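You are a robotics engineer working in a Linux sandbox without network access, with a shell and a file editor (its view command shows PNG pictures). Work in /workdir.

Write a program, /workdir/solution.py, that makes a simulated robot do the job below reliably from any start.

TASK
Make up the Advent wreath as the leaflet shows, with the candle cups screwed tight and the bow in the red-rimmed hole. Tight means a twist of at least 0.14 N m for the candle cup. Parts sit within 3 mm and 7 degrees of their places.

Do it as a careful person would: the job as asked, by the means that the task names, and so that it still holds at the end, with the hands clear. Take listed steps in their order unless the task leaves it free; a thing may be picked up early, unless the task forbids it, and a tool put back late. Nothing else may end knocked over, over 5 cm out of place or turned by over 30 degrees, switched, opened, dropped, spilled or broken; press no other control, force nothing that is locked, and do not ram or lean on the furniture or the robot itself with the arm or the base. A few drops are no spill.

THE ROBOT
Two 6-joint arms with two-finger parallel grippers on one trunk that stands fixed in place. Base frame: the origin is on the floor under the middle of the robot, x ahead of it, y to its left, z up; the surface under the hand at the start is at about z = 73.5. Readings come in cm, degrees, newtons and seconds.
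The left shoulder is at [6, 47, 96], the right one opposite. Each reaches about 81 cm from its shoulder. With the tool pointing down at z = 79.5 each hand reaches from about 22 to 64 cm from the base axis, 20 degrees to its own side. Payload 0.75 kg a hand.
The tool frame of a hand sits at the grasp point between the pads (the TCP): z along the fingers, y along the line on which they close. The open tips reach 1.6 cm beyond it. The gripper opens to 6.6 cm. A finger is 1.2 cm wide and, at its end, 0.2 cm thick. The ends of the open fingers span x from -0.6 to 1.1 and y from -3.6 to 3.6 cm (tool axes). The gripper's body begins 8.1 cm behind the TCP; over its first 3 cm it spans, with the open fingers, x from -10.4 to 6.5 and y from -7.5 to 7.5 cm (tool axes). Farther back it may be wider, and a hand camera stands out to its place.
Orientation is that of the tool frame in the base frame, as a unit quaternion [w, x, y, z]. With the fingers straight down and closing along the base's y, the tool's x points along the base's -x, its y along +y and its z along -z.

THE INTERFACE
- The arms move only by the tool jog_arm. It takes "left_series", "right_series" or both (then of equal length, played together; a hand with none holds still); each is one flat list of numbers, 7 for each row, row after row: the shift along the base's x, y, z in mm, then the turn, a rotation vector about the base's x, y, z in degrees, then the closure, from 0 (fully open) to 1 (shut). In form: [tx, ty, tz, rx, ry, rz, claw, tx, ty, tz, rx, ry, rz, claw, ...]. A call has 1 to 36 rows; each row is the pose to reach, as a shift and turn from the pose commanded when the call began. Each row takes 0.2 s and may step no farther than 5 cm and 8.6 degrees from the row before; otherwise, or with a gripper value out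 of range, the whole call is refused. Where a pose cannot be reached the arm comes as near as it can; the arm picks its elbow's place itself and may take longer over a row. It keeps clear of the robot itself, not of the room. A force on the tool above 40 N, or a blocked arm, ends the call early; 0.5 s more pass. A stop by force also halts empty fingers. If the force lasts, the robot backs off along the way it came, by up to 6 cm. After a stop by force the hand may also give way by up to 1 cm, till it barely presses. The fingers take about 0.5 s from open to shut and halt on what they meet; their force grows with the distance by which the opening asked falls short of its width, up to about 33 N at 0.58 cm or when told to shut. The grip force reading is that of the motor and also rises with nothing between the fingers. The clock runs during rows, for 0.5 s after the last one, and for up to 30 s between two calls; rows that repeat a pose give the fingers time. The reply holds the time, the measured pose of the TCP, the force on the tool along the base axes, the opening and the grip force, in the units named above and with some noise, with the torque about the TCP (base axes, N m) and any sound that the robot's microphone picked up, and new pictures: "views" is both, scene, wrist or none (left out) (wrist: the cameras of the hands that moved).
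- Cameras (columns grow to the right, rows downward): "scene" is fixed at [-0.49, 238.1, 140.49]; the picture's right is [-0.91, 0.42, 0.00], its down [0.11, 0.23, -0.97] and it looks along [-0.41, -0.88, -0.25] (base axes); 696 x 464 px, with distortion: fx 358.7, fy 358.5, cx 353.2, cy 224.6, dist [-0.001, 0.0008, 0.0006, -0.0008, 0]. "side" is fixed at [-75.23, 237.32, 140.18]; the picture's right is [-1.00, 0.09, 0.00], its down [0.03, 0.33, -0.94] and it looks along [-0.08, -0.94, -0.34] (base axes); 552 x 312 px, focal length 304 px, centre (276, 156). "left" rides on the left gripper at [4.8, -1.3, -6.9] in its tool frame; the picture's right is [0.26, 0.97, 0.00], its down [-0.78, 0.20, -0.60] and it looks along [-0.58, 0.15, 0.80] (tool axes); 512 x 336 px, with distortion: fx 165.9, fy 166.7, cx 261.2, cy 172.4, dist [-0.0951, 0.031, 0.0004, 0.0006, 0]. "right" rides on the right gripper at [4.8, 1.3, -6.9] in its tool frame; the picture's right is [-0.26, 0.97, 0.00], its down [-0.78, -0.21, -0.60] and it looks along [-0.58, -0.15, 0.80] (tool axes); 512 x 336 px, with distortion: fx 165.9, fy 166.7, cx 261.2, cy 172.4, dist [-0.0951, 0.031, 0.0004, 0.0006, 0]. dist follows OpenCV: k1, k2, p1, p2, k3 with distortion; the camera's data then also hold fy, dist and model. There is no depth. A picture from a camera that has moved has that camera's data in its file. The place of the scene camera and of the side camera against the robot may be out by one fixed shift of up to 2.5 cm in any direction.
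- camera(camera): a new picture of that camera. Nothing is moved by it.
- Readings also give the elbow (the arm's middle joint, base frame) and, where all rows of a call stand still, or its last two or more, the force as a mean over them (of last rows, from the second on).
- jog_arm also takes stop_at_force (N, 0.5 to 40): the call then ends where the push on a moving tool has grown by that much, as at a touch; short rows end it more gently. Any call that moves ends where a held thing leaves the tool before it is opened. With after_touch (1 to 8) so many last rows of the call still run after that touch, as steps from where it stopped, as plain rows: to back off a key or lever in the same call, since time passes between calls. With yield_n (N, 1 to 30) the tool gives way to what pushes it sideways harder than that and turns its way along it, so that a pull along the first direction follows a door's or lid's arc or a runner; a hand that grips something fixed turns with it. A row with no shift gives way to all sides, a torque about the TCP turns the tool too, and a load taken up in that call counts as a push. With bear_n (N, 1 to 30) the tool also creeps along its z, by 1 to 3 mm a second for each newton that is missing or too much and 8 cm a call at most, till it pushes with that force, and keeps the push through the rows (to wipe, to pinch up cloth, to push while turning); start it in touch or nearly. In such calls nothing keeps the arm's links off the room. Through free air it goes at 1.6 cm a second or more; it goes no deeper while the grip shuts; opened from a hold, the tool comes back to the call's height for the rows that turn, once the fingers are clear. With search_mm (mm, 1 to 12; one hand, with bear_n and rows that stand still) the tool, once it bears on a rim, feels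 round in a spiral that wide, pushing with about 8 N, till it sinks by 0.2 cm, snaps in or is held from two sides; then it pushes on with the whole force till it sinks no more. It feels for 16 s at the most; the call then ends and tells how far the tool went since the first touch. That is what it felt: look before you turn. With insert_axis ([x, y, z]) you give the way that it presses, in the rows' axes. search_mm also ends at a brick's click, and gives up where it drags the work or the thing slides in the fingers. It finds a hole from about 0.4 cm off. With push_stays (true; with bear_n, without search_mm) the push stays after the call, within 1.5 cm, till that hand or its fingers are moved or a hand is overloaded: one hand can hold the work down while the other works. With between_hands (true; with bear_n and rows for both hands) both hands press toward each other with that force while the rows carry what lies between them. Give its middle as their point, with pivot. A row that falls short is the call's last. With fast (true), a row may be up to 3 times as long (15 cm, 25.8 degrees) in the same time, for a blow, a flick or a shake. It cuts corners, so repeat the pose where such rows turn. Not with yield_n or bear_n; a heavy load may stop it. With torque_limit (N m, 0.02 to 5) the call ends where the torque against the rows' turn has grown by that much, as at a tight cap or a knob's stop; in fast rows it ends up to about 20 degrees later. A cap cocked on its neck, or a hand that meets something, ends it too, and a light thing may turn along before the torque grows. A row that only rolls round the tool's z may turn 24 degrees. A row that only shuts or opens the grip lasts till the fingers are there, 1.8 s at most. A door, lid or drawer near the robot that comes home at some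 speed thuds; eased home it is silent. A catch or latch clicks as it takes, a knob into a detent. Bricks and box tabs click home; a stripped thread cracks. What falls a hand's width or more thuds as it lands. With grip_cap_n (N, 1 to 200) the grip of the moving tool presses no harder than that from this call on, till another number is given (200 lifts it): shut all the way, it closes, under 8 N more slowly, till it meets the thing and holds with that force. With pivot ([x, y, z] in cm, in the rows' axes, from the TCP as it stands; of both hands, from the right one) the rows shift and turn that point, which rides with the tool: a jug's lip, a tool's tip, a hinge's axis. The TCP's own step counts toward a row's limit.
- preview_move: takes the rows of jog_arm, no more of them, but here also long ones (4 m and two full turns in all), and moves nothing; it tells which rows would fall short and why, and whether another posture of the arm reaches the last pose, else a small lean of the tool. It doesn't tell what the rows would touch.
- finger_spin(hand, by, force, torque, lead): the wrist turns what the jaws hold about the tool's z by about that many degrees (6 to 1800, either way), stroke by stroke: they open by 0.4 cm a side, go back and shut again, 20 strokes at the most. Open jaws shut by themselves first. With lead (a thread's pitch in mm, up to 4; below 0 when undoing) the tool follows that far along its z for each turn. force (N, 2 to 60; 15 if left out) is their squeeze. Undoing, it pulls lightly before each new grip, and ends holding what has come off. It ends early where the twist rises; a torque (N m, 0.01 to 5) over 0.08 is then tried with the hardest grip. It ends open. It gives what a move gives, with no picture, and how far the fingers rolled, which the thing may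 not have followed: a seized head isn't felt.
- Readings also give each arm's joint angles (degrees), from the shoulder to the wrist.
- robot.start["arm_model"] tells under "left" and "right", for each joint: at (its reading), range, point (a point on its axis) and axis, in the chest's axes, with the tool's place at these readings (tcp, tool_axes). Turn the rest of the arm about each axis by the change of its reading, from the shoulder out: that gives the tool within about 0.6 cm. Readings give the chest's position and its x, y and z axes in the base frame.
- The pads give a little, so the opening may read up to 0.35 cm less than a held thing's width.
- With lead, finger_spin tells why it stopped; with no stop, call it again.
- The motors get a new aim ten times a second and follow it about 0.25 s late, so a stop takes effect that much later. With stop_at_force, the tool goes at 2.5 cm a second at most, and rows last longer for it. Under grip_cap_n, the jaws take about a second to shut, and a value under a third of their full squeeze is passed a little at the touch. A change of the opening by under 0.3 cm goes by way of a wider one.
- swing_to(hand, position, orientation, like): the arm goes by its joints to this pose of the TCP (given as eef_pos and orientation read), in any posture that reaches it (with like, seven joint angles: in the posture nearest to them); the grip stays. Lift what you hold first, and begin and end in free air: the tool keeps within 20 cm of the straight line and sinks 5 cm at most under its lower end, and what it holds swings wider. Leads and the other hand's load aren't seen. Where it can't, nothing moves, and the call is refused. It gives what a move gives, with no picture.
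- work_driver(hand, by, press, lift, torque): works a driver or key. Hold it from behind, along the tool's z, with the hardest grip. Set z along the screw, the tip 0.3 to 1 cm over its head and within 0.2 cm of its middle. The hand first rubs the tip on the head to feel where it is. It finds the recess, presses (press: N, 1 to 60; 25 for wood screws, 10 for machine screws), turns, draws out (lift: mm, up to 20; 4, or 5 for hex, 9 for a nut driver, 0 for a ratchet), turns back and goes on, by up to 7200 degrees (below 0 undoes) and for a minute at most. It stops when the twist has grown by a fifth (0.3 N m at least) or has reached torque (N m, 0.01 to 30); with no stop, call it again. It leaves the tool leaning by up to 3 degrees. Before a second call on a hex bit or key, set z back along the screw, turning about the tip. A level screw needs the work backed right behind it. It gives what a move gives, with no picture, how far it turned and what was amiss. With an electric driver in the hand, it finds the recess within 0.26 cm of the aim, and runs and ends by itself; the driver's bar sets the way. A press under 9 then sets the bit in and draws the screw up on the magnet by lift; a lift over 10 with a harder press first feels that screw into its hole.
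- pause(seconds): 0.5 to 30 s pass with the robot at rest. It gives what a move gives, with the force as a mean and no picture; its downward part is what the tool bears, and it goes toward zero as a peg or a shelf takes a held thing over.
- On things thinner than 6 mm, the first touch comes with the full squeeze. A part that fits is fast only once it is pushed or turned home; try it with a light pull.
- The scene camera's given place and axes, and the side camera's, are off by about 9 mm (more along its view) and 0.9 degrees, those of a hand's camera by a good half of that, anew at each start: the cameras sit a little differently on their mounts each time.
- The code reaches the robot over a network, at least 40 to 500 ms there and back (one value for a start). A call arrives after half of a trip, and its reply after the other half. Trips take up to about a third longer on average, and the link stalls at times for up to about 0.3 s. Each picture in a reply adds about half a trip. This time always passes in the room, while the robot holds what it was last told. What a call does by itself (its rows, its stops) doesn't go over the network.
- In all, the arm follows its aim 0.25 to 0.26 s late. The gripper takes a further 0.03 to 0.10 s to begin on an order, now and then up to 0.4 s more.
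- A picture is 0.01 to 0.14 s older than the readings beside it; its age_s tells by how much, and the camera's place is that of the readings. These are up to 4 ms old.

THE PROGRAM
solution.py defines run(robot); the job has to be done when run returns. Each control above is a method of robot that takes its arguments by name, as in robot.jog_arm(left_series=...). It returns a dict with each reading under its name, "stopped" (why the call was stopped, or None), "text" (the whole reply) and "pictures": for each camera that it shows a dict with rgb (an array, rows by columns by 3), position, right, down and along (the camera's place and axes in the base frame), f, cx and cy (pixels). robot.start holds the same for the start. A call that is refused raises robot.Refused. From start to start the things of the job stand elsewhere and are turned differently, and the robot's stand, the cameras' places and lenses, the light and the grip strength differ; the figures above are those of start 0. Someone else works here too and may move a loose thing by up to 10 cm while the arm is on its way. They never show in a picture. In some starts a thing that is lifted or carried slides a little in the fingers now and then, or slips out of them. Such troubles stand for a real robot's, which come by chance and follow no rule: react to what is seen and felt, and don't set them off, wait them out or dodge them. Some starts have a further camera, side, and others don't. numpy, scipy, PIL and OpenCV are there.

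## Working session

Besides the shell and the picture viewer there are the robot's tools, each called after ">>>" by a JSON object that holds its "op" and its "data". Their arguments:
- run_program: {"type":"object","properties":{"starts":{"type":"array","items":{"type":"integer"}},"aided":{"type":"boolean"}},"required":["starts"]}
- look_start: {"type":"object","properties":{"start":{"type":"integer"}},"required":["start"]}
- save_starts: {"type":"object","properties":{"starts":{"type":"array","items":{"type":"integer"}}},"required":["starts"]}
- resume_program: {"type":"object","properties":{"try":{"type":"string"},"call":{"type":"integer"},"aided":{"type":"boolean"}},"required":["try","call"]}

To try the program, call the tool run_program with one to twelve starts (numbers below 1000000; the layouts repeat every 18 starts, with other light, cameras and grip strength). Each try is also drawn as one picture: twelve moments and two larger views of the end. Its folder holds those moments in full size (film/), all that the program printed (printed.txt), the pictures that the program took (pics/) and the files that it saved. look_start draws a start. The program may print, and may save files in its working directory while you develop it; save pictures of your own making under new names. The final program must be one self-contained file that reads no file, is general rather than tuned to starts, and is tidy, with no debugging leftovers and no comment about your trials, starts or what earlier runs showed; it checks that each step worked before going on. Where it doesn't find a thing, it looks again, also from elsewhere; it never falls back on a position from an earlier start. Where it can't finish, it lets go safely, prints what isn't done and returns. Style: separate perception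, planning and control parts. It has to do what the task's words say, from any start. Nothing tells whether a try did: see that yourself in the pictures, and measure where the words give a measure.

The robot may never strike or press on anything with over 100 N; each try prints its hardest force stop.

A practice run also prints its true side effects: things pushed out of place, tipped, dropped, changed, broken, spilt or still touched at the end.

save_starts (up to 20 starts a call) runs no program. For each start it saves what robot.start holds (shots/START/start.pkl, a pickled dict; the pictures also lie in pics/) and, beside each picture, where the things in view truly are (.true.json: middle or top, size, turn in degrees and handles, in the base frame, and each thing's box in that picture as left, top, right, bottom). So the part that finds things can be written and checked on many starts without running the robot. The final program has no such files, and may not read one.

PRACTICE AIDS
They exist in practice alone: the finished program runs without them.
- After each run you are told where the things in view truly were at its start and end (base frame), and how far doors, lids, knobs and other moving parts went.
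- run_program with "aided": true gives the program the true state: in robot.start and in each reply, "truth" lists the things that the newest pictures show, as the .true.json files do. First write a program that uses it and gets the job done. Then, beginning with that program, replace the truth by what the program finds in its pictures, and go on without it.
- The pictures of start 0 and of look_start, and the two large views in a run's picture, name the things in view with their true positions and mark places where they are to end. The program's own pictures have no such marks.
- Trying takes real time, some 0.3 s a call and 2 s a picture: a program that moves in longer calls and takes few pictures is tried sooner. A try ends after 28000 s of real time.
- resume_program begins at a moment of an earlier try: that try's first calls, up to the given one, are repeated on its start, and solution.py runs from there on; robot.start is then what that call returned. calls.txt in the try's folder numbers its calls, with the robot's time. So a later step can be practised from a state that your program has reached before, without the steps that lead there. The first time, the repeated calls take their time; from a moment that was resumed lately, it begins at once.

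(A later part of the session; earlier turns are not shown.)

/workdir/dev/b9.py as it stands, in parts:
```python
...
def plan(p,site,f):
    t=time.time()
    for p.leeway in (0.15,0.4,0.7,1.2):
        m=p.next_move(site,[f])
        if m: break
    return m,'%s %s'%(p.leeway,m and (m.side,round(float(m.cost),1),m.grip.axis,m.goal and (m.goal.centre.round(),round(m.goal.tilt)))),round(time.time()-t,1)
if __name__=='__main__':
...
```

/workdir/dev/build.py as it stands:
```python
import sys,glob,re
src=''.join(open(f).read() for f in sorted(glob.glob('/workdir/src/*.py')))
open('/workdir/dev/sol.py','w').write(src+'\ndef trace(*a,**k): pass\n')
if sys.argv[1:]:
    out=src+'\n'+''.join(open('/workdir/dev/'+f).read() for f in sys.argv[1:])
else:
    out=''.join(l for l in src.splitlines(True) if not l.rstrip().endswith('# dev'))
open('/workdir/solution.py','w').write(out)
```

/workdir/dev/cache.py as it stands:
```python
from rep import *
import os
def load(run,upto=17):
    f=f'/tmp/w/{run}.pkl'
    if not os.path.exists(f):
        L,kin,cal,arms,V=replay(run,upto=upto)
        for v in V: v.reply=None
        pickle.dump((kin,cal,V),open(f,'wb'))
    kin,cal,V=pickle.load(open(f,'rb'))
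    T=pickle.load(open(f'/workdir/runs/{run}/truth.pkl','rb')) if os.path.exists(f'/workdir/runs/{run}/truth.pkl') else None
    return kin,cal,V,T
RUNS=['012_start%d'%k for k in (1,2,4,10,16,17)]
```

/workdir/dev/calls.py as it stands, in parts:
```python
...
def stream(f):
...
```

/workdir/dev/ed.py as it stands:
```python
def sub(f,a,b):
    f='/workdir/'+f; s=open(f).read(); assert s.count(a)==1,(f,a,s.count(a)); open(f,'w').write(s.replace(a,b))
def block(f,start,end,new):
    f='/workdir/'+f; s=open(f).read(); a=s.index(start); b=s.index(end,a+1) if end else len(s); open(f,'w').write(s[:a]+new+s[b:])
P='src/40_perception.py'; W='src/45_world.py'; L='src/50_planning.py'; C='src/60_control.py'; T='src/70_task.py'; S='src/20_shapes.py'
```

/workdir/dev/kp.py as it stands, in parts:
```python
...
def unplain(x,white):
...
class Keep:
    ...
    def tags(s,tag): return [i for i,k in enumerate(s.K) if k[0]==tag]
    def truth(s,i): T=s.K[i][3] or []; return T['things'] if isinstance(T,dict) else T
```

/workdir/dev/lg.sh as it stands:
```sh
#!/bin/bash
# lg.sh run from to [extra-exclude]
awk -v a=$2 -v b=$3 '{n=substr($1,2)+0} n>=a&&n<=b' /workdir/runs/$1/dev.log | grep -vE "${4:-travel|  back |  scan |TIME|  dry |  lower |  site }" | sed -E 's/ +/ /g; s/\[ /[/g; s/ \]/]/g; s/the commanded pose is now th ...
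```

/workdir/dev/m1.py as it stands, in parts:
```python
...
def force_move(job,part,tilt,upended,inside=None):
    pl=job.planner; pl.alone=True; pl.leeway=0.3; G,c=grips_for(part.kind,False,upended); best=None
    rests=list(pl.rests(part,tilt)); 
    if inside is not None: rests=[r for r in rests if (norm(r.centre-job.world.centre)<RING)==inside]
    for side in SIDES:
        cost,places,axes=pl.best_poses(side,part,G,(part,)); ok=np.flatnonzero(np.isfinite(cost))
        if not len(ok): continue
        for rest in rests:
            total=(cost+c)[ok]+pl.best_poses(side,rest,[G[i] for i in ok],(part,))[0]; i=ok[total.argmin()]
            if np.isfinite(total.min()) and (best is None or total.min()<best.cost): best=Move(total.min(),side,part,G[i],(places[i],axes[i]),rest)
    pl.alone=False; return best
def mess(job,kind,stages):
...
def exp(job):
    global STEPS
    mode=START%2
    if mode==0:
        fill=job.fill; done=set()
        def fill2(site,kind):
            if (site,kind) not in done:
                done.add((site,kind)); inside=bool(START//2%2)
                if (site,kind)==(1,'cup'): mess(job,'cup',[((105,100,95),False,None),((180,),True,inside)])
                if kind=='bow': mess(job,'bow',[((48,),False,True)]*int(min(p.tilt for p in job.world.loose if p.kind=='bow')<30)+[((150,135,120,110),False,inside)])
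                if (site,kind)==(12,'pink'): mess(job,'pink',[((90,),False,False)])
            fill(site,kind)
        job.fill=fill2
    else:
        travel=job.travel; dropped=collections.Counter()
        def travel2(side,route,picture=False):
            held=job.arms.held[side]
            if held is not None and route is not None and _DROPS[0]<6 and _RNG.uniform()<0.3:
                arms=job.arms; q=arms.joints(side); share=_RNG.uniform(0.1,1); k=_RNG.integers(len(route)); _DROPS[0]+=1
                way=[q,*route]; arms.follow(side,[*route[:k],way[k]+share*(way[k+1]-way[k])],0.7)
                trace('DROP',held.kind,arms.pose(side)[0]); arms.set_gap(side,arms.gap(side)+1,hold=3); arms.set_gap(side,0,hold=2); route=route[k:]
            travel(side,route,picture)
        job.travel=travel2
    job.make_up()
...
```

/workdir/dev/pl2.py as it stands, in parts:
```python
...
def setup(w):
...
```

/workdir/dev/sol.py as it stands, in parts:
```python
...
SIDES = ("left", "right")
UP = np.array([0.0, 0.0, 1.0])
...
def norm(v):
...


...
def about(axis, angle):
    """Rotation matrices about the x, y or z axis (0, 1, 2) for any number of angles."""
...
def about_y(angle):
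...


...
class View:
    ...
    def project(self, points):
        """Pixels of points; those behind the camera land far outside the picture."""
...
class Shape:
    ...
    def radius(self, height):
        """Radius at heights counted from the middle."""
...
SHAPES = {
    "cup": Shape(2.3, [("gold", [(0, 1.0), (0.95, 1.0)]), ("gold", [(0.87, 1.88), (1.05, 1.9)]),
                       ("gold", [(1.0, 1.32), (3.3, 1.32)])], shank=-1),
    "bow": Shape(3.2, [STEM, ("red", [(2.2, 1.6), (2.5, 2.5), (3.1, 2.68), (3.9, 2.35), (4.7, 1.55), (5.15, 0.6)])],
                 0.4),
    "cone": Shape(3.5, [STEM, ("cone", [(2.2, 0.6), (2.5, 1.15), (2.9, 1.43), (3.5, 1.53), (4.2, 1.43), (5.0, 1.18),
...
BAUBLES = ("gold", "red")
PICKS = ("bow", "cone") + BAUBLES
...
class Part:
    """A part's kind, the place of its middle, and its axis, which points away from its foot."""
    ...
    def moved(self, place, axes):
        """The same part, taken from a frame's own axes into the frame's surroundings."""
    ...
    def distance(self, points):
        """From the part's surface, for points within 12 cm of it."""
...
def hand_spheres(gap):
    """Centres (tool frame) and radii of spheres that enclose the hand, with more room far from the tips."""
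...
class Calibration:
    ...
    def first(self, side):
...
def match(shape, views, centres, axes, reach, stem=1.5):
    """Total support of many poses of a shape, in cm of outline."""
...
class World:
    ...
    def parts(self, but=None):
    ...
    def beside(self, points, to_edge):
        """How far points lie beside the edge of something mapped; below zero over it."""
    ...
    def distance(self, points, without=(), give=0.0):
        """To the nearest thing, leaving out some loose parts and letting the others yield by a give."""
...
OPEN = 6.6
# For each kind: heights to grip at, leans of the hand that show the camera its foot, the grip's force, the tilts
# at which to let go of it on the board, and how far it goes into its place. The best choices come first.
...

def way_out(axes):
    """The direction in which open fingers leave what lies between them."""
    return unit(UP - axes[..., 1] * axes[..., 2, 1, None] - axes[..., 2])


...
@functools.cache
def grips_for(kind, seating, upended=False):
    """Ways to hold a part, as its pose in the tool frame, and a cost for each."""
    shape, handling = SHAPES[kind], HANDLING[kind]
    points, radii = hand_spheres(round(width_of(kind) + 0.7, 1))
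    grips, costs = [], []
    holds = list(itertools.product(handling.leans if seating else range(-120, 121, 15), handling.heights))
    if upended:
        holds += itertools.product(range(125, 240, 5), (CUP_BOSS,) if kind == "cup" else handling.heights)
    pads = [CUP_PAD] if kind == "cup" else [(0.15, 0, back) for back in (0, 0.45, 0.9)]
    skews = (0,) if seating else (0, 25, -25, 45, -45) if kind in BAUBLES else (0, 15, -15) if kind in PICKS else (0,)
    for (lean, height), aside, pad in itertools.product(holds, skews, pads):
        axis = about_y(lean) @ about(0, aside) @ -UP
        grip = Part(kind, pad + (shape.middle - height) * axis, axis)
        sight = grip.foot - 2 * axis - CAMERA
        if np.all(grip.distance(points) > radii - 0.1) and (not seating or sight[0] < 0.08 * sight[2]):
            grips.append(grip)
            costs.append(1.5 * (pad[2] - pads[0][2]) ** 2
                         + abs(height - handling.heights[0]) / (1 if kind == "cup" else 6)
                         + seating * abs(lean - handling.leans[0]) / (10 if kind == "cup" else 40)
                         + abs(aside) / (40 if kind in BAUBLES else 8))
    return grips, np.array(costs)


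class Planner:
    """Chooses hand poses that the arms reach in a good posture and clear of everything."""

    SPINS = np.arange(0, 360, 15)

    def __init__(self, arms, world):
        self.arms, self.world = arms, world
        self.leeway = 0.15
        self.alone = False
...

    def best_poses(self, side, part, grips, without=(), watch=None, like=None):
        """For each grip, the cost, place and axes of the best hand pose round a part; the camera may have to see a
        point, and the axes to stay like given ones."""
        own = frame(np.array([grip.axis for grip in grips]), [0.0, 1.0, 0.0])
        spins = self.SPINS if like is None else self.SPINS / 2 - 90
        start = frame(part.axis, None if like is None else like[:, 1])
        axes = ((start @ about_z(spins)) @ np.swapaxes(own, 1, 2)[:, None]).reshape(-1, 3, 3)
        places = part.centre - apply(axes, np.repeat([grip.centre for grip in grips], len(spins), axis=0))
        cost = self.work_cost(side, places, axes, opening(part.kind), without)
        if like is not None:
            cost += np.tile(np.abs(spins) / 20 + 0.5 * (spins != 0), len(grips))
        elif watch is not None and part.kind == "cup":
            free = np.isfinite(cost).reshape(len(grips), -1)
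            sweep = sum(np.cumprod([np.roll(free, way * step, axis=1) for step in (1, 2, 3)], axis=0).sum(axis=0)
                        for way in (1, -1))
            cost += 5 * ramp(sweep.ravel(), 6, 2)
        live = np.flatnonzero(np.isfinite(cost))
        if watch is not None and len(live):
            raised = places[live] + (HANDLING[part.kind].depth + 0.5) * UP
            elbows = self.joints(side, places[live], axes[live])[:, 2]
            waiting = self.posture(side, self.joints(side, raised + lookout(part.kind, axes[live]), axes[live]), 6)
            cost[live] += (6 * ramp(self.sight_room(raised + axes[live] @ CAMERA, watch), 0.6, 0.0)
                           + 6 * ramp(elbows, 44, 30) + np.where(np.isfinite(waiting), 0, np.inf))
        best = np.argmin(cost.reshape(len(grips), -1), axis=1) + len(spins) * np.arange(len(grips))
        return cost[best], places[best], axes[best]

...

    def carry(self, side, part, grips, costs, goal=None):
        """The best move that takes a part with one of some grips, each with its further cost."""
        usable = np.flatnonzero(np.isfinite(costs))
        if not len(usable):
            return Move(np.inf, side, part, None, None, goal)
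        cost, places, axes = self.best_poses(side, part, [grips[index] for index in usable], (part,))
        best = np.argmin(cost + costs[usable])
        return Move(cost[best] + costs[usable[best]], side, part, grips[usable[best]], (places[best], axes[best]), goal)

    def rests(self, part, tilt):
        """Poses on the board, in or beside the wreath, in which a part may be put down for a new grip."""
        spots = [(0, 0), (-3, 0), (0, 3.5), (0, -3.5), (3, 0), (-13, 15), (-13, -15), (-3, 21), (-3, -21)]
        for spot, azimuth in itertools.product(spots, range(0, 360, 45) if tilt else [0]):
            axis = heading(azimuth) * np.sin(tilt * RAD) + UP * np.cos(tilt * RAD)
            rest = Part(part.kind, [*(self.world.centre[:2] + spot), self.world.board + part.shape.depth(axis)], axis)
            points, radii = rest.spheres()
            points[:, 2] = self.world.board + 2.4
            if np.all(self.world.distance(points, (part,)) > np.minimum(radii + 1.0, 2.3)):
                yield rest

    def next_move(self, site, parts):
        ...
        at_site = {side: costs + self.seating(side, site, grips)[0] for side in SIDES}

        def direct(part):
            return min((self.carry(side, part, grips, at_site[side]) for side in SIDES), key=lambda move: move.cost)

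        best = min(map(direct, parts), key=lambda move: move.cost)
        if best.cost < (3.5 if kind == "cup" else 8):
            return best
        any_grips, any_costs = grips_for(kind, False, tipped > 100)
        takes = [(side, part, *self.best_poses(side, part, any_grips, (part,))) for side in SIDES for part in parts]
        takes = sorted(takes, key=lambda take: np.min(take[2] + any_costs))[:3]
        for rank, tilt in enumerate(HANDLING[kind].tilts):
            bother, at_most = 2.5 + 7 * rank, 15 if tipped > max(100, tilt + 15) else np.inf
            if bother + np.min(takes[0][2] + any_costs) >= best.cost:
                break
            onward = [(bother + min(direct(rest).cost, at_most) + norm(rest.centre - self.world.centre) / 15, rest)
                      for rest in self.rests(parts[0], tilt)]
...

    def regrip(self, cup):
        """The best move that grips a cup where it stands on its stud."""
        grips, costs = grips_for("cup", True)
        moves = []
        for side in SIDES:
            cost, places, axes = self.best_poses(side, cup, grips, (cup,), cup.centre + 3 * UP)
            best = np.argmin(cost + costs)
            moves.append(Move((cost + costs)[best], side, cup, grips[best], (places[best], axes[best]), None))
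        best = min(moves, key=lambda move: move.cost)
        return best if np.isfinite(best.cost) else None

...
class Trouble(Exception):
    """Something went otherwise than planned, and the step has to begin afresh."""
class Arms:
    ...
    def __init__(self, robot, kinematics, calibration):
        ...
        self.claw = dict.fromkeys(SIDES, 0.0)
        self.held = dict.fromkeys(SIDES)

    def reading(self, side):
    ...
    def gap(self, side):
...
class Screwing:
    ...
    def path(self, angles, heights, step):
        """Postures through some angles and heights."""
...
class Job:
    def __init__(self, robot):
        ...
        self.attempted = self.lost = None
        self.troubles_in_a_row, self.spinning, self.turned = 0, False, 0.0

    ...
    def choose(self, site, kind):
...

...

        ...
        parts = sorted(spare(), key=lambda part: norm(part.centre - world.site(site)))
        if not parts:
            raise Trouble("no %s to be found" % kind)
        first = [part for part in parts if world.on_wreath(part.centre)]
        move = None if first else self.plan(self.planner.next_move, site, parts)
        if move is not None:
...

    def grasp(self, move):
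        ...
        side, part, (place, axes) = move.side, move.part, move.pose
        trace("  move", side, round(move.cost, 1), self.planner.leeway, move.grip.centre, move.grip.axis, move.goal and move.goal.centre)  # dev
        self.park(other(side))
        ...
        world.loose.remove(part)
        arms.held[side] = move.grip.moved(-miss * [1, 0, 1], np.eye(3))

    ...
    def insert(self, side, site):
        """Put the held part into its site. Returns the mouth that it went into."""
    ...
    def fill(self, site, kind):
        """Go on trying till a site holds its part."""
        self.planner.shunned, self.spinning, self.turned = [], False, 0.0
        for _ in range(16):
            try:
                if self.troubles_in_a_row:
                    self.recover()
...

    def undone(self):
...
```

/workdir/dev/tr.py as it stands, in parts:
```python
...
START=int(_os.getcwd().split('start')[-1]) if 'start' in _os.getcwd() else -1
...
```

```bash
cd /workdir/dev; grep -n "can't get at" ../runs/029_start110/dev.log | head -3; n=$(grep "can't get at" ../runs/029_start110/dev.log | head -1 | sed -E 's/^\[([0-9]+)\].*/\1/'); W=200 bash lg.sh 029_start110 $((n-8)) $((n+75)) "travel|  back |  scan |TIME|  dry |  lower |  site |rival|recheck" | head -60; echo; for r in 100 102; do n=$(grep "  TROUBLE.*no way to put" ../runs/029_start$r/dev.log | head -1 | sed -E 's/^\[([0-9]+)\].*/\1/'); W=200 bash lg.sh 029_start$r $((n-9)) $((n+1)) "travel|  back |  scan |TIME|  dry |  lower |  site |rival|recheck"; done
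```

```text
685:[767]   TROUBLE Trouble("the fingers can't get at the cone") 
695:[775]   TROUBLE Trouble("the fingers can't get at the cone") 
706:[783]   TROUBLE Trouble("the fingers can't get at the cone") 
[764] inspect cone [56.02 -30.01 75.79] [0. 0.18 0.] 115 0.43 #75
[764] move right 17.40 0.70 [0.19 0.01 0.88] [-0.84 -0.26 0.48] [40.02 0.17 75.82] 
[765] pregrasp [-0. -0.23 -0.07] 0.56 #76
[767] at [0.23 0.2 1.32] [5. 3.5 17.8] 
[767] TROUBLE Trouble("the fingers can't get at the cone") 
[768] STEP 2 cone 
[771] inspect cone [56.02 -30.13 75.76] [0. -0.12 -0.03] 115 0.61 #77
[771] move right 20.70 0.70 [0.19 0.01 0.88] [-0.84 -0.26 0.48] [40.02 0.17 75.82] 
[773] pregrasp [0.04 -0.07 -0.04] 0.56 #78
[775] at [0.22 0.18 1.32] [3.7 0.9 17.] 
[775] TROUBLE Trouble("the fingers can't get at the cone") 
[776] STEP 2 cone 
[780] inspect cone [56.05 -30.16 75.74] [0.03 -0.04 -0.02] 115 0.61 #79
[780] move right 23.40 0.70 [0.19 0.01 0.88] [-0.84 -0.26 0.48] [40.02 0.17 75.82] 
[781] pregrasp [0.01 -0.03 -0.01] 0.54 #80
[783] at [0.23 0.1 1.32] [3. 1.9 18.] 
[783] TROUBLE Trouble("the fingers can't get at the cone") 
[784] STEP 2 cone 
[791] inspect cone [56.05 -30.06 75.69] [0. 0.1 -0.05] 114 0.49 #81
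[791] move right 18.90 0.70 [0.11 -0.01 0.88] [0.84 0.26 0.48] [40.02 -3.33 75.82] 
[793] pregrasp [-0.03 -0.01 0.] 0.68 #82
[795] at [0.07 0.2 1.43] [-10.2 -2.6 18.1] 
[795] TROUBLE Trouble("the fingers can't get at the cone") 
[796] STEP 2 cone 
[801] inspect cone [56.07 -30.05 75.74] [0.01 0.01 0.05] 115 0.48 #83
[801] move right 21.80 0.70 [0.11 -0.01 0.88] [0.84 0.26 0.48] [40.02 -3.33 75.82] 
[802] pregrasp [-0.03 -0.01 0.] 0.69 #84
[804] at [0.26 0.02 1.33] [1. -0.8 16.9] 
[804] TROUBLE Trouble("the fingers can't get at the cone") 
[805] STEP 2 cone 
[809] inspect cone [56.09 -30.05 75.72] [0.02 0. -0.02] 115 0.51 #85
[809] move right 24.80 0.70 [0.11 -0.01 0.88] [0.84 0.26 0.48] [40.02 -3.33 75.82] 
[810] pregrasp [-0.07 0.02 -0.01] 0.66 #86
[812] at [0.25 0.21 1.37] [5.2 3. 16.5] 
[812] TROUBLE Trouble("the fingers can't get at the cone") 
[813] STEP 2 cone 
[819] inspect cone [56. -30.08 75.8] [-0.08 -0.03 0.08] 115 0.46 #87
[819] move right 26.50 0.70 [0.2 0.01 0.89] [-0.93 -0.26 0.25] [40.02 0.17 75.82] 
[820] pregrasp [-0. -0.04 -0.01] 0.43 #88
[822] at [0.4 0.28 0.8] [4.2 2.3 6.1] 
[823] gap 2.93 32.60 
[824] !! stopped in row 6 (right hand): the held thing left the tool;  
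[824] TROUBLE Trouble('stopped in row 6 (right hand): the held thing left the tool; ') 
[831] search [56.38 -29.61 79.08] 5 Counter() #89
[831] STEP 2 cone 
[834] inspect cone [58.05 -29.03 75.48] [-0.02 0.04 0.13] 95 0.62 #90
[834] move right 16.40 0.15 [0.1 0. 0.89] [0.97 0. 0.26] [40.02 -3.33 75.82] 
[835] pregrasp [-0.05 0.01 -0.01] 0.67 #91
[837] at [-0.02 -0.06 -0.02] [1.6 0.9 2.2] 
[838] gap 2.80 32.90 
[840] in hand [-0.22 0.06 -0.35] 3.70 0.50 #92

[786] inspect cone [42.56 -32.87 76.25] [0.38 -0.02 -0.04] 120 0.45 #86
[786] move right 13.60 0.40 [0.2 0. 0.9] [-1. 0. -0.] [41.62 -2.9 76.05] 
[788] pregrasp [-0.07 -0.14 -0.08] 0.64 #87
[790] at [0.38 -0.38 0.46] [-7.3 -5.9 13.3] 
[791] gap 3.01 30.60 
[793] in hand [0.13 0.01 -0.33] 17.42 0.56 #88
[793] TROUBLE Trouble('no way to put the cone down') 
[794] in hand [0.01 0.02 -0.08] 0.47 0.54 #89
[896] inspect gold [33.96 -9.46 76.06] [0.1 -0.01 0.06] 69 0.76 #106
[896] move left 10.90 0.15 [0.15 0. 0.9] [0.18 0.71 -0.68] [38.25 5.36 76.06] 
[898] pregrasp [0.01 0.01 0.01] 0.73 #107
[900] at [-0.09 0.05 -0.07] [-5.9 13.7 3.2] 
[901] gap 3.09 17.10 
[903] in hand [-0.02 -0.01 -0.05] 14.61 0.70 #108
[903] TROUBLE Trouble('no way to put the gold down') 
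[904] in hand [-0.01 0. -0.] 0.18 0.70 #109
```

```bash
cd /workdir/dev; export OMP_NUM_THREADS=1; sed -n 1,60p viz.py | grep -n "^def" ; python3 - <<'E'
from kp import *
K=Keep('029_start110'); V,w=K[K.tags('survey')[0]]
print(w.board,[(p.centre,round(p.tilt)) for p in w.loose if p.kind=='cone'])
V2,f=K[77][:2]; V3,f3=K[78][:2]
print([ (t['name'],t['centre'],t.get('tilt'),t.get('size')) for t in K.truth(77) if 'cone' in t['name'] or 'rack' in t['name'] or 'tray' in t['name']])
print('board',w.beside(f.centre[None],w.to_board),'rack',w.beside(f.centre[None],w.to_rack))
ims=[]
for v in V2[:2]+V3:
    c=v.project(f.centre).astype(int); im=cv2.copyMakeBorder(v.rgb,80,80,80,80,0); ims.append(cv2.resize(im[c[1]:c[1]+160,c[0]:c[0]+160],None,fx=2.5,fy=2.5,interpolation=cv2.INTER_CUBIC))
cv2.imwrite('/workdir/view/a.png',np.hstack(ims)[...,::-1])
E
```

```text
5:def crop(v,c,half=4.5,size=190,parts=(),m=None):
17:def loaded(run):
21:def worldmap(w,V,ppc=5):
34:def tcentre(p): return p.foot+p.axis*(p.shape.middle+p.shape.top)/2
35:def compare(w,T):
74.2970158363703 [(array([ 27.68, -28.82,  75.55]), 95), (array([ 37.81, -53.53,  74.72]), 96), (array([ 41.79, -51.59,  74.83]), 119), (array([ 56.01, -30.18,  75.78]), 114)]
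[('pine cone pick', [56.8, -30.0, 76.2], 117, [3.1, 3.1, 6.4]), ('pine cone pick', [45.1, 11.2, 78.4], 0, [3.1, 3.1, 6.4]), ('pine cone pick', [45.1, -11.1, 78.4], 0, [3.1, 3.1, 6.4]), ('pine cone pick', [36.1, -11.0, 78.4], 0, [3.1, 3.1, 6.4])]
board [-14.77] rack [1.78]
```

View /workdir/view/a.png

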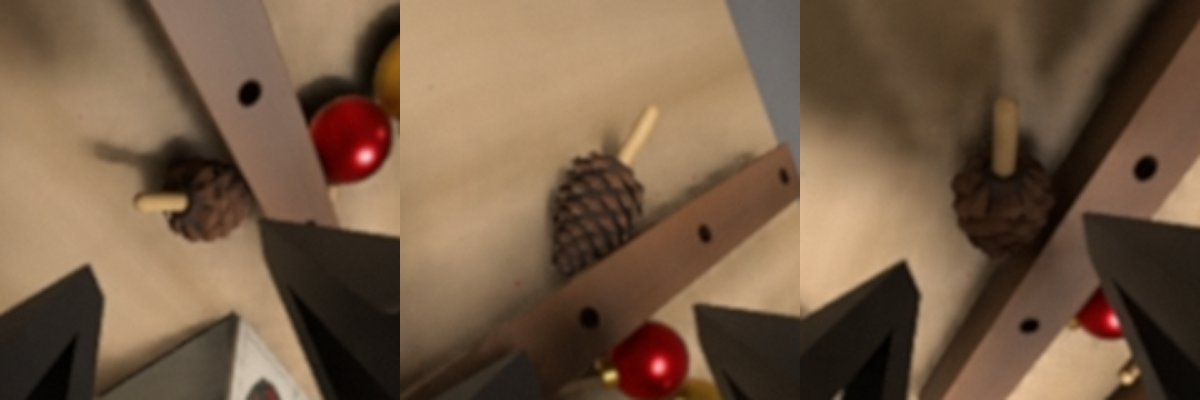

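```bash
cd /workdir/runs; grep -hE "^\[[0-9]+\] +move " 02[6-9]_*/dev.log | awk '{print $5}' | sort | uniq -c; echo; grep -h "TROUBLE" 02[678]_*/dev.log | sed -E 's/^\[[0-9]+\] +//' | cut -c1-90 | sort | uniq -c | sort -rn | head -24; echo; python3 - <<'E'
import glob,re
for f in sorted(glob.glob('/workdir/runs/02[6-9]_*/dev.log')):
    L=open(f).read().split('\n'); out=[]
    for i,l in enumerate(L):
        m=re.match(r'\[\d+\] +move \w+ ([\d.]+) ([\d.]+)',l)
        if m and float(m.group(2))>0.3:
            kind=[x for x in L[max(0,i-12):i] if ' inspect ' in x][-1:]; kind=kind[0].split()[2] if kind else '?'
            nxt=[x for x in L[i+1:i+9] if 'TROUBLE' in x or ' gap ' in x][:1]
            at=[x for x in L[i+1:i+9] if ' at [' in x][:1]
            out.append('%s@%s:%s%s'%(kind,m.group(2),'ok' if nxt and 'gap' in nxt[0] else 'X', '(%s)'%re.findall(r'[-\d.]+',at[0])[3] if at else ''))
    if out: print(f.split('/')[3],' '.join(out)[:220])
E
```

```text
   1177 0.15
     30 0.30
      8 0.40
     14 0.70
      7 1.20

      9 TROUBLE the fingers missed the cup 
      8 TROUBLE Trouble('the cup is no longer there') 
      8 TROUBLE Trouble('the bow sits askew in the fingers') 
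      5 TROUBLE the fingers can't get round the cup 
      5 TROUBLE Trouble('the bow has moved') 
      4 TROUBLE Trouble('the red has moved') 
      4 TROUBLE Trouble('the part is out of reach') 
      3 TROUBLE the cup won't get tight 
      3 TROUBLE Trouble('no way to move the left arm') 
      2 TROUBLE the gold can't be put in as it is held 
      2 TROUBLE the cup is no longer there 
      2 TROUBLE stopped in row 9 (left hand): the held thing left the tool; the commanded pose is 
      2 TROUBLE stopped in row 10 (left hand): the held thing left the tool; the commanded pose is
      2 TROUBLE no way to move the left arm 
      2 TROUBLE Trouble('the cone has moved') 
      2 TROUBLE Trouble("the bow can't be put in as it is held") 
      1 TROUBLE the red has moved 
      1 TROUBLE the pink slipped out 
      1 TROUBLE the gold has moved 
      1 TROUBLE the fingers missed the gold 
      1 TROUBLE the cup has moved 
      1 TROUBLE the cone can't be put in as it is held 
      1 TROUBLE the bow can't be put in as it is held 
      1 TROUBLE stopped in row 9 (right hand): the held thing left the tool; the commanded pose is

026_start38 cone@1.20:ok(1.14) cone@0.70:ok(0.67) red@0.40:ok(0.11)
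026_start43 cone@0.70:ok(0.65)
026_start45 cup@0.70:ok(-0.02)
026_start46 cone@0.40:ok(0.36)
027_start42 cone@0.40:ok(0.32)
028_start56 cone@1.20:ok(0.68) red@0.40:ok(0.44)
028_start61 cone@0.70:ok(0.71)
028_start64 cone@0.40:ok(0.32)
029_start100 cone@0.40:ok(0.46)
029_start102 cup@1.20:X cup@0.70:X cup@1.20:X cup@1.20:X cup@1.20:X cup@0.70:X cup@0.40:X cup@0.70:ok(-0.04)
029_start110 cone@0.70:X(1.32) cone@0.70:X(1.32) cone@0.70:X(1.32) cone@0.70:X(1.43) cone@0.70:X(1.33) cone@0.70:X(1.37) cone@0.70:ok(0.8) red@0.40:ok(0.09)
029_start111 cup@1.20:ok(0.07)
```

```bash
cd /workdir/runs; python3 - <<'E'
import glob,re,collections,numpy as np
G=collections.defaultdict(list)
for f in sorted(glob.glob('/workdir/runs/02[7-9]_*/dev.log')):
    kind=None
    for l in open(f):
        t=l.split()
        if len(t)>2 and t[1]=='inspect': kind=t[2]
        if len(t)>2 and t[1]=='gap': G[kind].append(float(t[2]))
for k,v in G.items(): v=np.sort(v); print(k,len(v),v[:5],np.median(v),v[-8:])
E
cd ../dev; python3 - <<'E'
from calls import *
for r in ('029_start105','029_start101','029_start103'):
    C=stream(f'/workdir/runs/{r}/calls.pkl'); g=[min(x[3][s+'_finger_gap'] for s in SIDES) for x in C]; print(sorted(set(round(x,2) for x in g if x<0.5)))
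E
grep -n "width_of\|opening(" ../src/*.py | cut -c1-170; sed -n 215,412p ../src/60_control.py | grep -n "width\|held\b" | cut -c1-150 | head -20
```

```text
cup 231 [2.   2.04 2.05 2.06 2.06] 2.57 [2.98 3.21 3.34 3.59 3.61 3.61 3.63 3.64]
bow 84 [4.31 5.05 5.08 5.09 5.11] 5.26 [5.33 5.33 5.33 5.33 5.33 5.34 5.34 5.37]
cone 258 [2.5  2.73 2.79 2.8  2.81] 2.87 [3.   3.   3.01 3.01 3.01 3.03 3.06 3.4 ]
gold 96 [2.9  2.92 2.94 2.95 2.96] 3.04 [3.07 3.07 3.07 3.09 3.21 3.24 3.26 3.26]
red 91 [2.85 2.91 2.96 2.97 2.98] 3.04 [3.07 3.08 3.08 3.24 3.25 3.26 3.28 3.39]
purple 113 [1.4  1.54 1.62 1.68 1.73] 1.97 [2.   2.   2.   2.   2.   2.   2.   2.01]
pink 47 [1.68 1.74 1.85 1.87 1.89] 1.97 [2.   2.   2.01 2.01 2.01 2.01 2.01 2.06]
[0.0, 0.01, 0.03]
[0.0, 0.01, 0.02]
[0.0]
../src/45_world.py:88:        self.to_rack = self.CELL * signed_distance(ndimage.binary_opening(rack, iterations=2))
../src/50_planning.py:30:def width_of(kind):
../src/50_planning.py:35:def opening(kind):
../src/50_planning.py:36:    return min(round(width_of(kind) + 1.1, 1), OPEN)
../src/50_planning.py:53:    points, radii = hand_spheres(round(width_of(kind) + 0.7, 1))
../src/50_planning.py:147:        cost = self.work_cost(side, places, axes, opening(part.kind), without)
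../src/60_control.py:48:        return self.held[side] is not None and self.gap(side) < 0.55 * width_of(self.held[side].kind)
../src/60_control.py:349:        if not 0.85 < arms.gap(side) / width_of("cup") < 1.15:
../src/60_control.py:361:        if self.arms.gap(self.side) < 0.8 * width_of("cup"):
../src/70_task.py:282:        arms.claw[side] = 1 - opening(part.kind) / OPEN
../src/70_task.py:298:        if not 0.62 < arms.gap(side) / width_of(part.kind) < 1.2:
20:    def sway(self, depth, width):
29:        swing = min(width / max(abs(arms.held[side].foot[0]), 0.3) / RAD, 8.5)
54:        kind = self.arms.held[self.side].kind
64:        for depth, width, least in ((0.25, 0.45, 0.35), (0.8, 0.2, 0.85)):
65:            self.sway(depth, width)
135:        if not 0.85 < arms.gap(side) / width_of("cup") < 1.15:
147:        if self.arms.gap(self.side) < 0.8 * width_of("cup"):
```

```bash
cd /workdir/dev; export OMP_NUM_THREADS=1; grep -n "def fit_held" -A32 ../src/40_perception.py; grep -n "def fit_resting" -A42 ../src/40_perception.py
```

```text
232:def fit_held(expected, views, tool, spread):
233-    """A part in the fingers, within about a spread (cm) of where it is expected. The flat pads set a cup or a candle
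234-    straight between them, and a cup seldom shifts along its axis or leans."""
235-    place, axes = tool
236-    own = frame(expected.axis, axes[:, 1])
237-
238-    def prior(centres, pointers):
239-        grasp = centres + np.sum((place - centres) * pointers, axis=1)[:, None] * pointers
240-        aside, shift = (grasp - place) @ axes[:, 1], centres - expected.centre
241-        straight = (aside / 0.14) ** 2 + (pointers @ axes[:, 1] / 0.03) ** 2
242-        if expected.kind == "cup":
243-            return -(straight + (shift @ own[:, 0] / spread) ** 2
244-                     + np.log1p((shift @ own[:, 2] / 0.12) ** 2) / 2 + np.log1p((pointers @ own[:, 0] / 0.03) ** 2) / 2)
245-        return -((straight if expected.kind in CANDLES else (aside / 0.5) ** 2) + (norm(shift) / (2 * spread)) ** 2
246-                 + (norm(pointers - expected.axis) * 1.5 / spread) ** 2)
247-
248-    guesses = expected.centre + scatter(spread / 2, 800), unit(expected.axis + scatter(spread / 3, 800))
249-    return fit(expected.kind, views, *guesses, prior, stem=3.0)[0]
250-
251-
252-def offset_of(part, view, within):
253-    """The shift across the line of sight that lays a known part on its picture, and how well it then fits."""
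254-    across, stem = np.array(basis(unit(part.centre - view.place))), 1.5 * (part.tilt > 1)
255-
256-    def score(shifts, reach):
257-        support = match(part.shape, [view], part.centre + shifts @ across, part.axis, reach, stem)
258-        return support - (norm(shifts) / within) ** 2
259-
260-    steps = np.arange(-within, within + 0.01, 0.1)
261-    shift = breed(score, np.array(list(itertools.product(steps, steps))), 0.5, rounds=8, brood=80)[0] @ across
262-    return shift, quality(part.moved(shift, np.eye(3)), [view], stem)
263-
264-
190:def fit_resting(kind, views, near, world, rivals):
191-    """A part near a given point and among some rivals, which lies anyhow or stands upright, maybe in a hole."""
192-    shape = SHAPES[kind]
193-    views = [among(view, kind, near, rivals) for view in views]
194-    rivals = [rival for rival in rivals if norm(rival.centre - near) < 10]
195-    steep = (0.95, 0.99) if kind in PICKS else (0.7, 0.87)
196-    highest = world.RIM + 1.2 if world.on_wreath(near) else 0
197-    plain, level = world.plain_board(near), 0.25 if world.at_edge(near) else 1
198-
199-    def prior(centres, axes):
200-        lowest, upright = centres[:, 2] - shape.depth(axes) - world.board, axes[:, 2] > 0.999
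201-        floating = np.where(upright, 5 * len(views) * np.clip(lowest - highest - 0.6, 0, 0.8),
202-                            1.5 * np.clip(lowest - highest - 0.7, 0, 2))
203-        unstable = ramp(axes[:, 2], *steep) + (kind == "cup") * ramp(np.abs(axes[:, 2] - 0.15), 0.35, 0.25)
204-        toppling = 2 * level * len(views) * unstable * ~upright
205-        crowding = sum(np.maximum(0.8 * shape.width - rival.distance(centres), 0) for rival in rivals)
206-        ungrounded = 12 * np.maximum(-1.3 - lowest, 0) + 3 * plain * ~upright * ramp(np.abs(lowest), 0.2, 0.7)
207-        inverted = (axes[:, 2] < -0.7) * (40 if kind in CANDLES else 0 if kind == "bow" else 3)
208-        unrooted = upright * ((kind in CANDLES and not highest) * ((lowest - 0.25) / 0.25) ** 2
209-                              + (kind == "bow") * (np.minimum(lowest, 0) / 0.35) ** 2)
210-        return (-ungrounded - floating - toppling - inverted - unrooted - 8 * crowding
211-                - 3 * np.maximum(norm(centres - near) - 0.6 * shape.middle, 0))
212-
213-    starts = np.repeat([near, np.r_[near[:2], world.board + shape.middle]], 250, axis=0)
214-    best, most = fit(kind, views, starts + scatter(0.7), UP, prior, upright=True, stem=0)
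215-    most += (1.5 if kind == "cup" else 0.3 * shape.middle) * len(views)
216-    centre, spread = near, 0.7
217-    for _ in range(3):
218-        part, support = fit(kind, views, centre + scatter(spread, 700), unit(scatter(1, 700)), prior)
219-        if support > most:
220-            best, most = part, support
221-        centre, spread = best.centre, 0.08 if kind in BAUBLES else 0.3
222-    return best
223-
224-
225-def fit_seated(seat, views, rivals):
226-    """An upright part at about its seat."""
227-    views = [among(view, seat.kind, seat.centre, rivals) for view in views]
228-    return fit(seat.kind, views, seat.centre + scatter(0.4), UP,
229-               lambda centres, axes: -2 * norm(centres - seat.centre) ** 2, upright=True, stem=0)[0]
230-
231-
232-def fit_held(expected, views, tool, spread):
```

```bash
cd /workdir/dev; export OMP_NUM_THREADS=1; cat > /tmp/e31.py <<'E'
import sys; sys.path.insert(0,'/workdir/dev')
from ed import *
block(L,'# For each kind: heights','def way_out','''# For each kind: heights to grip at, a height nearer its foot for when those can't be got at, leans of the hand that
# show the camera its foot, the grip's force, the tilts at which to let go of it on the board, and how far it goes into
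# its place. The best choices come first.
Handling = collections.namedtuple("Handling", "heights low leans squeeze tilts depth")
PICK_LEANS = (45, 52, 38, 60, 67)
CANDLE_LEANS = (45, 35, 25, 55, 65)
CUP_LEANS = (0, 10, -10, 18, -18, 26, -26)
HANDLING = {
    "cup": Handling((2.05, 2.25, 2.45), 0.15, CUP_LEANS, 40, (0, 53, 65, 72, 80, 90, 105), 0.75),
    "bow": Handling((3.1,), 3.1, PICK_LEANS, 40, (48, 65, 72, 80, 90, 105), 2.2),
    "cone": Handling((3.55,), 1.0, PICK_LEANS, 40, (93, 115, 65, 40), 2.2),
    "gold": Handling((4.22,), 4.22, PICK_LEANS, 20, (71, 45, 95), 2.2),
    "red": Handling((4.22,), 4.22, PICK_LEANS, 20, (71, 45, 95), 2.2),
    "purple": Handling((5.5, 7, 8.5, 10), 3.5, CANDLE_LEANS, 20, (0, 90), 2.2),
    "pink": Handling((5.5, 7, 8.5, 10), 3.5, CANDLE_LEANS, 20, (0, 90), 2.2),
}
CAMERA = np.array([4.8, 0.0, -6.9])
CUP_PAD = np.array([0.12, 0.0, 1.0])
SWING_GAP = 4.8
STAND_OFF = 4.5
Move = collections.namedtuple("Move", "cost side part grip pose goal low", defaults=(None, False))


def width_of(kind, low=False):
    shape, handling = SHAPES[kind], HANDLING[kind]
    return 2 * float(shape.radius((handling.low if low else handling.heights[0]) - shape.middle))


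def opening(kind, low=False):
    return min(round(width_of(kind, low) + 1.1, 1), OPEN)


''')
block(L,'def grips_for','class Planner','''def grips_for(kind, seating, low=False):
    """Ways to hold a part, as its pose in the tool frame, and a cost for each."""
    shape, handling = SHAPES[kind], HANDLING[kind]
    points, radii = hand_spheres(round(width_of(kind, low) + 0.7, 1))
    grips, costs = [], []
    leans = handling.leans if seating else range(60, 301, 5) if low else range(-120, 121, 15)
    heights = (handling.low,) if low else handling.heights
    pads = [CUP_PAD] if kind == "cup" else [(0.15, 0, back) for back in (0, 0.45, 0.9)]
    plain = seating or low or kind not in PICKS
    skews = (0,) if plain else (0, 25, -25, 45, -45) if kind in BAUBLES else (0, 15, -15)
    for lean, aside, height, pad in itertools.product(leans, skews, heights, pads):
        axis = about_y(lean) @ about(0, aside) @ -UP
        grip = Part(kind, pad + (shape.middle - height) * axis, axis)
        sight = grip.foot - 2 * axis - CAMERA
        if np.all(grip.distance(points) > radii - 0.1) and (not seating or sight[0] < 0.08 * sight[2]):
            grips.append(grip)
            costs.append(1.5 * (pad[2] - pads[0][2]) ** 2 + (height - heights[0]) / (1 if kind == "cup" else 6)
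                         + seating * abs(lean - leans[0]) / (10 if kind == "cup" else 40)
                         + abs(aside) / (40 if kind in BAUBLES else 8) + 3 * low)
    return grips, np.array(costs)


''')
sub(L,'def best_poses(self, side, part, grips, without=(), watch=None, like=None):','def best_poses(self, side, part, grips, without=(), watch=None, like=None, low=False):')
sub(L,'opening(part.kind), without)','opening(part.kind, low), without)')
block(L,'    def carry','    def rests','''    def carry(self, side, part, grips, costs):
        """The best move that takes a part with one of some grips, each with its further cost."""
        usable = np.flatnonzero(np.isfinite(costs))
        if not len(usable):
            return Move(np.inf, side, part, None, None)
        cost, places, axes = self.best_poses(side, part, [grips[index] for index in usable], (part,))
        best = np.argmin(cost + costs[usable])
        return Move(cost[best] + costs[usable[best]], side, part, grips[usable[best]], (places[best], axes[best]))

    def takes(self, side, part, low):
        """All the moves that take a part only to put it down again, the best first."""
        grips, costs = grips_for(part.kind, False, low)
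        cost, places, axes = self.best_poses(side, part, grips, (part,), low=low)
        cost += costs
        return [Move(cost[index], side, part, grips[index], (places[index], axes[index]), None, low)
                for index in np.argsort(cost) if np.isfinite(cost[index])]

''')
block(L,'        any_grips, any_costs = grips_for','    def regrip','''        choices = (self.takes(side, part, low) for side in SIDES for part in parts for low in (False, True))
        choices = sorted(filter(None, choices), key=lambda takes: takes[0].cost)[:4]
        for rank, tilt in enumerate(HANDLING[kind].tilts):
            bother, at_most = 2.5 + 7 * rank, 15 if tipped > max(100, tilt + 15) else np.inf
            if not choices or bother + choices[0][0].cost >= best.cost:
                break
            onward = [(bother + min(direct(rest).cost, at_most) + norm(rest.centre - self.world.centre) / 15, rest)
                      for rest in self.rests(parts[0], tilt)]
            for (further, rest), takes in itertools.product(sorted(onward, key=lambda pair: pair[0]), choices):
                takes = [take for take in takes if further + take.cost < best.cost]
                if takes:
                    leaving = self.best_poses(takes[0].side, rest, [take.grip for take in takes], (takes[0].part,))[0]
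                    total = further + leaving + [take.cost for take in takes]
                    if total.min() < best.cost:
                        best = takes[total.argmin()]._replace(cost=total.min(), goal=rest)
        return best if np.isfinite(best.cost) else None

''')
sub(L,'(places[best], axes[best]), None))','(places[best], axes[best])))')
sub(C,'''        self.held = dict.fromkeys(SIDES)
''','''        self.held, self.held_width = dict.fromkeys(SIDES), {}
''')
sub(C,'self.gap(side) < 0.55 * width_of(self.held[side].kind)','self.gap(side) < 0.55 * self.held_width[side]')
sub(T,'arms.claw[side] = 1 - opening(part.kind) / OPEN','arms.claw[side] = 1 - opening(part.kind, move.low) / OPEN')
sub(T,'''        if not 0.62 < arms.gap(side) / width_of(part.kind) < 1.2:
''','''        width = width_of(part.kind, move.low)
        if not 0.7 * width - 0.25 < arms.gap(side) < 1.1 * width + 0.3:
''')
sub(T,'arms.held[side] = move.grip.moved(-miss * [1, 0, 1], np.eye(3))','arms.held[side], arms.held_width[side] = move.grip.moved(-miss * [1, 0, 1], np.eye(3)), arms.gap(side)')
sub(T,'move.goal and move.goal.centre)  # dev','move.goal and (move.goal.centre, round(move.goal.tilt)), "LOW" * move.low)  # dev')
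sub(T,'self.troubles_in_a_row, self.spinning, self.turned = 0, False, 0.0','self.troubles_in_a_row, self.vain_searches, self.spinning, self.turned = 0, 0, False, 0.0')
sub(T,'''        if not parts:
            raise Trouble("no %s to be found" % kind)
''','''        if not parts:
            self.vain_searches += 1
            raise Trouble("no %s to be found" % kind)
''')
sub(T,'''        self.planner.shunned, self.spinning, self.turned = [], False, 0.0
        for _ in range(16):
            try:
''','''        self.planner.shunned, self.vain_searches, self.spinning, self.turned = [], 0, False, 0.0
        for _ in range(16):
            if self.vain_searches == 3:
                return
            try:
''')
E
python3 /tmp/e31.py; python3 build.py tr.py; sed -i "s/m.goal and (m.goal.centre.round(),round(m.goal.tilt)))/m.goal and (m.goal.centre.round(),round(m.goal.tilt)),m.low)/" b9.py; python3 b9.py; python3 - <<'E'
from b9 import *
for k in HANDLING: print(k,[len(grips_for(k,*a)[0]) for a in ((True,),(False,),(False,True))],width_of(k,True))
for run in ('029_start110','028_start56','028_start61','028_start64','029_start100','027_start42'):
    K=Keep(run,old=True); w=unplain(K.K[K.tags('survey')[0]][1][1],None)
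    for s in (8,5,12,1): w.seated[s]=['cup']
    w.seated[0]=['bow']; w.loose=[q for q in w.loose if q.kind not in('cup','bow')]
    for f in [q for q in w.loose if q.kind=='cone']:
        print(run,f.centre,round(f.tilt),*plan(setup(w),2,f)[1:])
E
```

```text
029_start102 [27.95 19.98 75.9 ] [-0.66 -0.69 -0.28] [np.float64(58.5), np.float64(-14.861633159856659), np.float64(25.13836684014334)] 0.15 ('left', 11.7, array([ 1.,  0., -0.]), (array([38.,  5., 77.]), 53), False) 1.5
029_start105 [56.53 12.17 75.77] [-0.33  0.92 -0.22] [np.float64(58.0), np.float64(-20.472623769980956), np.float64(20.527376230019044)] 0.7 ('left', 19.4, array([ 1.,  0., -0.]), (array([38., -0., 77.]), 53), False) 1.6
029_start106 [27.24  4.79 76.27] [-0.63 -0.72 -0.3 ] [np.float64(57.75), np.float64(-31.097040803213815), np.float64(10.402959196786185)] 0.15 ('left', 11.2, array([ 1.,  0., -0.]), (array([41., -7., 77.]), 53), False) 1.7
cup [21, 39, 15] 2.0
bow [15, 153, 147] 5.36
cone [15, 153, 94] 0.57
gold [12, 251, 147] 3.2
red [12, 251, 147] 3.2
purple [21, 201, 147] 2.1
pink [21, 201, 147] 2.1
029_start110 [ 27.68 -28.82  75.55] 95 0.15 ('right', 6.8, array([-0.92,  0.  , -0.39]), None, False) 0.0
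029_start110 [ 37.81 -53.53  74.72] 96 0.15 ('right', 7.7, array([-1.,  0., -0.]), (array([41., -4., 76.]), 93), False) 0.7
029_start110 [ 41.79 -51.59  74.83] 119 0.15 ('right', 8.0, array([0.87, 0.  , 0.5 ]), (array([44., -0., 76.]), 93), False) 0.7
029_start110 [ 56.01 -30.18  75.78] 114 0.15 ('right', 9.1, array([1.  , 0.  , 0.09]), (array([41., -0., 76.]), 93), True) 0.7
028_start56 [ 37.78 -53.58  74.58] 90 0.15 ('right', 7.7, array([ 1.,  0., -0.]), (array([41., -4., 76.]), 93), False) 0.7
028_start56 [ 27.68 -28.92  75.31] 96 0.15 ('right', 8.1, array([-0.92,  0.  , -0.39]), None, False) 0.7
028_start56 [ 41.84 -51.62  74.98] 122 0.15 ('right', 7.7, array([0.87, 0.  , 0.5 ]), (array([44., -0., 76.]), 93), False) 0.8
028_start56 [ 56.1  -30.2   75.29] 113 0.15 ('right', 9.5, array([0.91, 0.  , 0.42]), (array([41., -0., 76.]), 93), True) 0.7
028_start61 [ 66.28 -36.08  76.01] 95 0.15 ('right', 6.8, array([-0.97,  0.  ,  0.26]), (array([42., -0., 76.]), 93), False) 0.6
028_start61 [ 34.71 -35.48  75.88] 97 0.15 ('right', 6.9, array([-0.92,  0.  , -0.39]), None, False) 0.0
028_start61 [ 37.6  -30.8   75.94] 94 0.15 ('right', 6.8, array([0.97, 0.  , 0.26]), (array([42., -0., 76.]), 93), False) 0.7
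028_start61 [ 50.79 -23.53  75.99] 96 0.15 ('right', 10.6, array([0.97, 0.  , 0.26]), (array([42., -0., 76.]), 93), True) 0.7
028_start64 [ 29.99 -25.61  75.99] 96 0.15 ('right', 7.2, array([-0.97,  0.  ,  0.26]), (array([42.,  1., 76.]), 93), False) 0.6
028_start64 [ 65.07 -28.95  75.87] 94 0.15 ('right', 9.2, array([-0.97,  0.  , -0.26]), (array([39.,  1., 76.]), 93), False) 0.6
028_start64 [ 58.97 -35.79  76.22] 89 0.15 ('right', 7.5, array([ 1.,  0., -0.]), (array([42., -3., 76.]), 93), False) 0.6
028_start64 [ 42.09 -32.68  76.37] 114 0.15 ('right', 12.5, array([-1.,  0., -0.]), (array([42., -3., 76.]), 93), True) 0.6
029_start100 [ 65.   -28.98  76.08] 92 0.15 ('right', 8.5, array([-1.,  0., -0.]), (array([42., -3., 76.]), 93), False) 0.6
029_start100 [ 30.05 -25.62  76.07] 100 0.15 ('right', 7.4, array([0.87, 0.  , 0.5 ]), (array([42.,  1., 76.]), 93), False) 0.6
029_start100 [ 59.13 -35.7   76.02] 93 0.15 ('right', 7.8, array([ 1.,  0., -0.]), (array([42., -3., 76.]), 93), False) 0.6
029_start100 [ 42.18 -32.85  76.29] 119 0.15 ('right', 11.9, array([-1.,  0., -0.]), (array([42., -3., 76.]), 93), True) 0.6
027_start42 [ 56.07 -46.78  75.26] 119 0.15 ('right', 7.2, array([0.87, 0.  , 0.5 ]), (array([41.,  0., 76.]), 93), False) 0.7
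027_start42 [ 32.53 -36.65  75.97] 97 0.15 ('right', 6.6, array([0.97, 0.  , 0.26]), (array([41.,  0., 76.]), 93), False) 0.6
027_start42 [ 41.58 -31.09  76.32] 119 0.15 ('right', 9.1, array([-1.  ,  0.  ,  0.09]), (array([41.,  0., 76.]), 93), True) 0.7
027_start42 [ 39.11 -35.63  75.98] 93 0.15 ('right', 6.7, array([-1.,  0., -0.]), (array([41., -3., 76.]), 93), False) 0.6
```

```bash
cd /workdir/dev; export OMP_NUM_THREADS=1; python3 - <<'E'
s=open('m1.py').read()
s=s.replace("cost,places,axes=pl.best_poses(side,part,G,(part,))","cost,places,axes=pl.best_poses(side,part,G,(part,),low=upended)").replace("(places[i],axes[i]),rest)","(places[i],axes[i]),rest,upended)")
s=s.replace("    mode=START%2\n","    mode=START%2 if START>=200 else None\n")
s=s.replace("""                if (site,kind)==(1,'cup'): mess(job,'cup',[((105,100,95),False,None),((180,),True,inside)])
""","""                if (site,kind)==(5,'cup'): mess(job,'cup',[((105,100,95),False,not inside)])
                if (site,kind)==(1,'cup'): mess(job,'cup',[((105,100,95),False,None),((180,),True,inside)])
""")
s=s.replace("        job.fill=fill2\n    else:","        job.fill=fill2; job.fill_all=lambda:[job.fill(s,k) for s,k in job.undone() if k in('cup','bow','cone')]\n    elif mode==1:")
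open('m1.py','w').write(s)
E
python3 build.py tr.py m1.py; cat dry.py | head -30; (timeout 500 python3 dry.py 202 028_start54 2>&1 | tail -8 | cut -c1-200)
```

```text
"""smoke test of solution.py (dev build) on a perfect kinematic robot with stubbed perception: python3 dry.py START [kept run]"""
import sys,os,pickle,importlib.util,numpy as np
K=int(sys.argv[1]); run=sys.argv[2] if len(sys.argv)>2 else '022_start3'
d=f'/tmp/w/dry_start{K}'; os.makedirs(d,exist_ok=True)
import kp; kept=kp.Keep(run); V0,W0=kept[kept.tags('survey')[0]]
os.chdir(d); spec=importlib.util.spec_from_file_location('S','/workdir/solution.py'); S=importlib.util.module_from_spec(spec); spec.loader.exec_module(S)
ST=pickle.load(open('/workdir/shots/0/start.pkl','rb'))
class Robot:
    class Refused(Exception): pass
    def __init__(s):
        s.start=ST; ST['time']=0; s.kin={k:S.Kinematics(ST,k) for k in S.SIDES}; s.q={k:np.array(ST[k+'_joint angles'])[S.Kinematics.MOVING] for k in S.SIDES}; s.gap=dict.fromkeys(S.SIDES,6.6); s.t=0; s.spun=0
    def jog_arm(s,views=None,**kw):
        r={'time':s.t,'stopped':None,'text':'','pictures':{}}
        for k in S.SIDES:
            ser=kw.get(k+'_series')
            if ser:
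                rows=np.reshape(ser,(-1,7)); assert len(rows)<=36; p,a=s.kin[k].forward(s.q[k]); prev=np.zeros(7); s.t+=0.2*len(rows)+0.5
                for row in rows:
                    assert S.norm(row[:3]-prev[:3])<=50 and S.norm(S.turn_vector(S.turn(row[3:6])@S.turn(prev[3:6]).T))<=8.6,(row,prev); prev=row
                    q=s.kin[k].inverse(p+row[:3]/10,S.turn(row[3:6])@a,s.q[k]); s.q[k]=s.q[k] if q is None else q
                s.gap[k]=max(6.6*(1-row[6]),s.width*(row[6]==1))
                if 'torque_limit' in kw:
                    s.spun+=abs(row[5])
                if views: r['pictures'][k]=ST['pictures'][k]
                if 'search_mm' in kw: s.q[k]=s.kin[k].inverse(p-0.45*S.UP,a,s.q[k])
            p,a=s.kin[k].forward(s.q[k]); r[k+'_eef_pos']=list(p); r[k+'_joint angles']=list(np.insert(s.q[k],2,0)); r[k+'_finger_gap']=s.gap[k]; r[k+'_grasp_force']=20
            r[k+'_wrist_force']=[0,0,3.]; r[k+'_wrist_torque']=[0,0,0.13+min(max(s.spun-1080,0)*0.01,0.35)]
        return r
    width=0
R=Robot()
Not done: gold at -12 degrees, gold at 12 degrees, red at -90 degrees, red at 90 degrees, purple at -45 degrees, purple at 45 degrees, pink at -135 degrees, purple at 135 degrees
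sim time 1771
/tmp/w/dry_start202/dev.log
```

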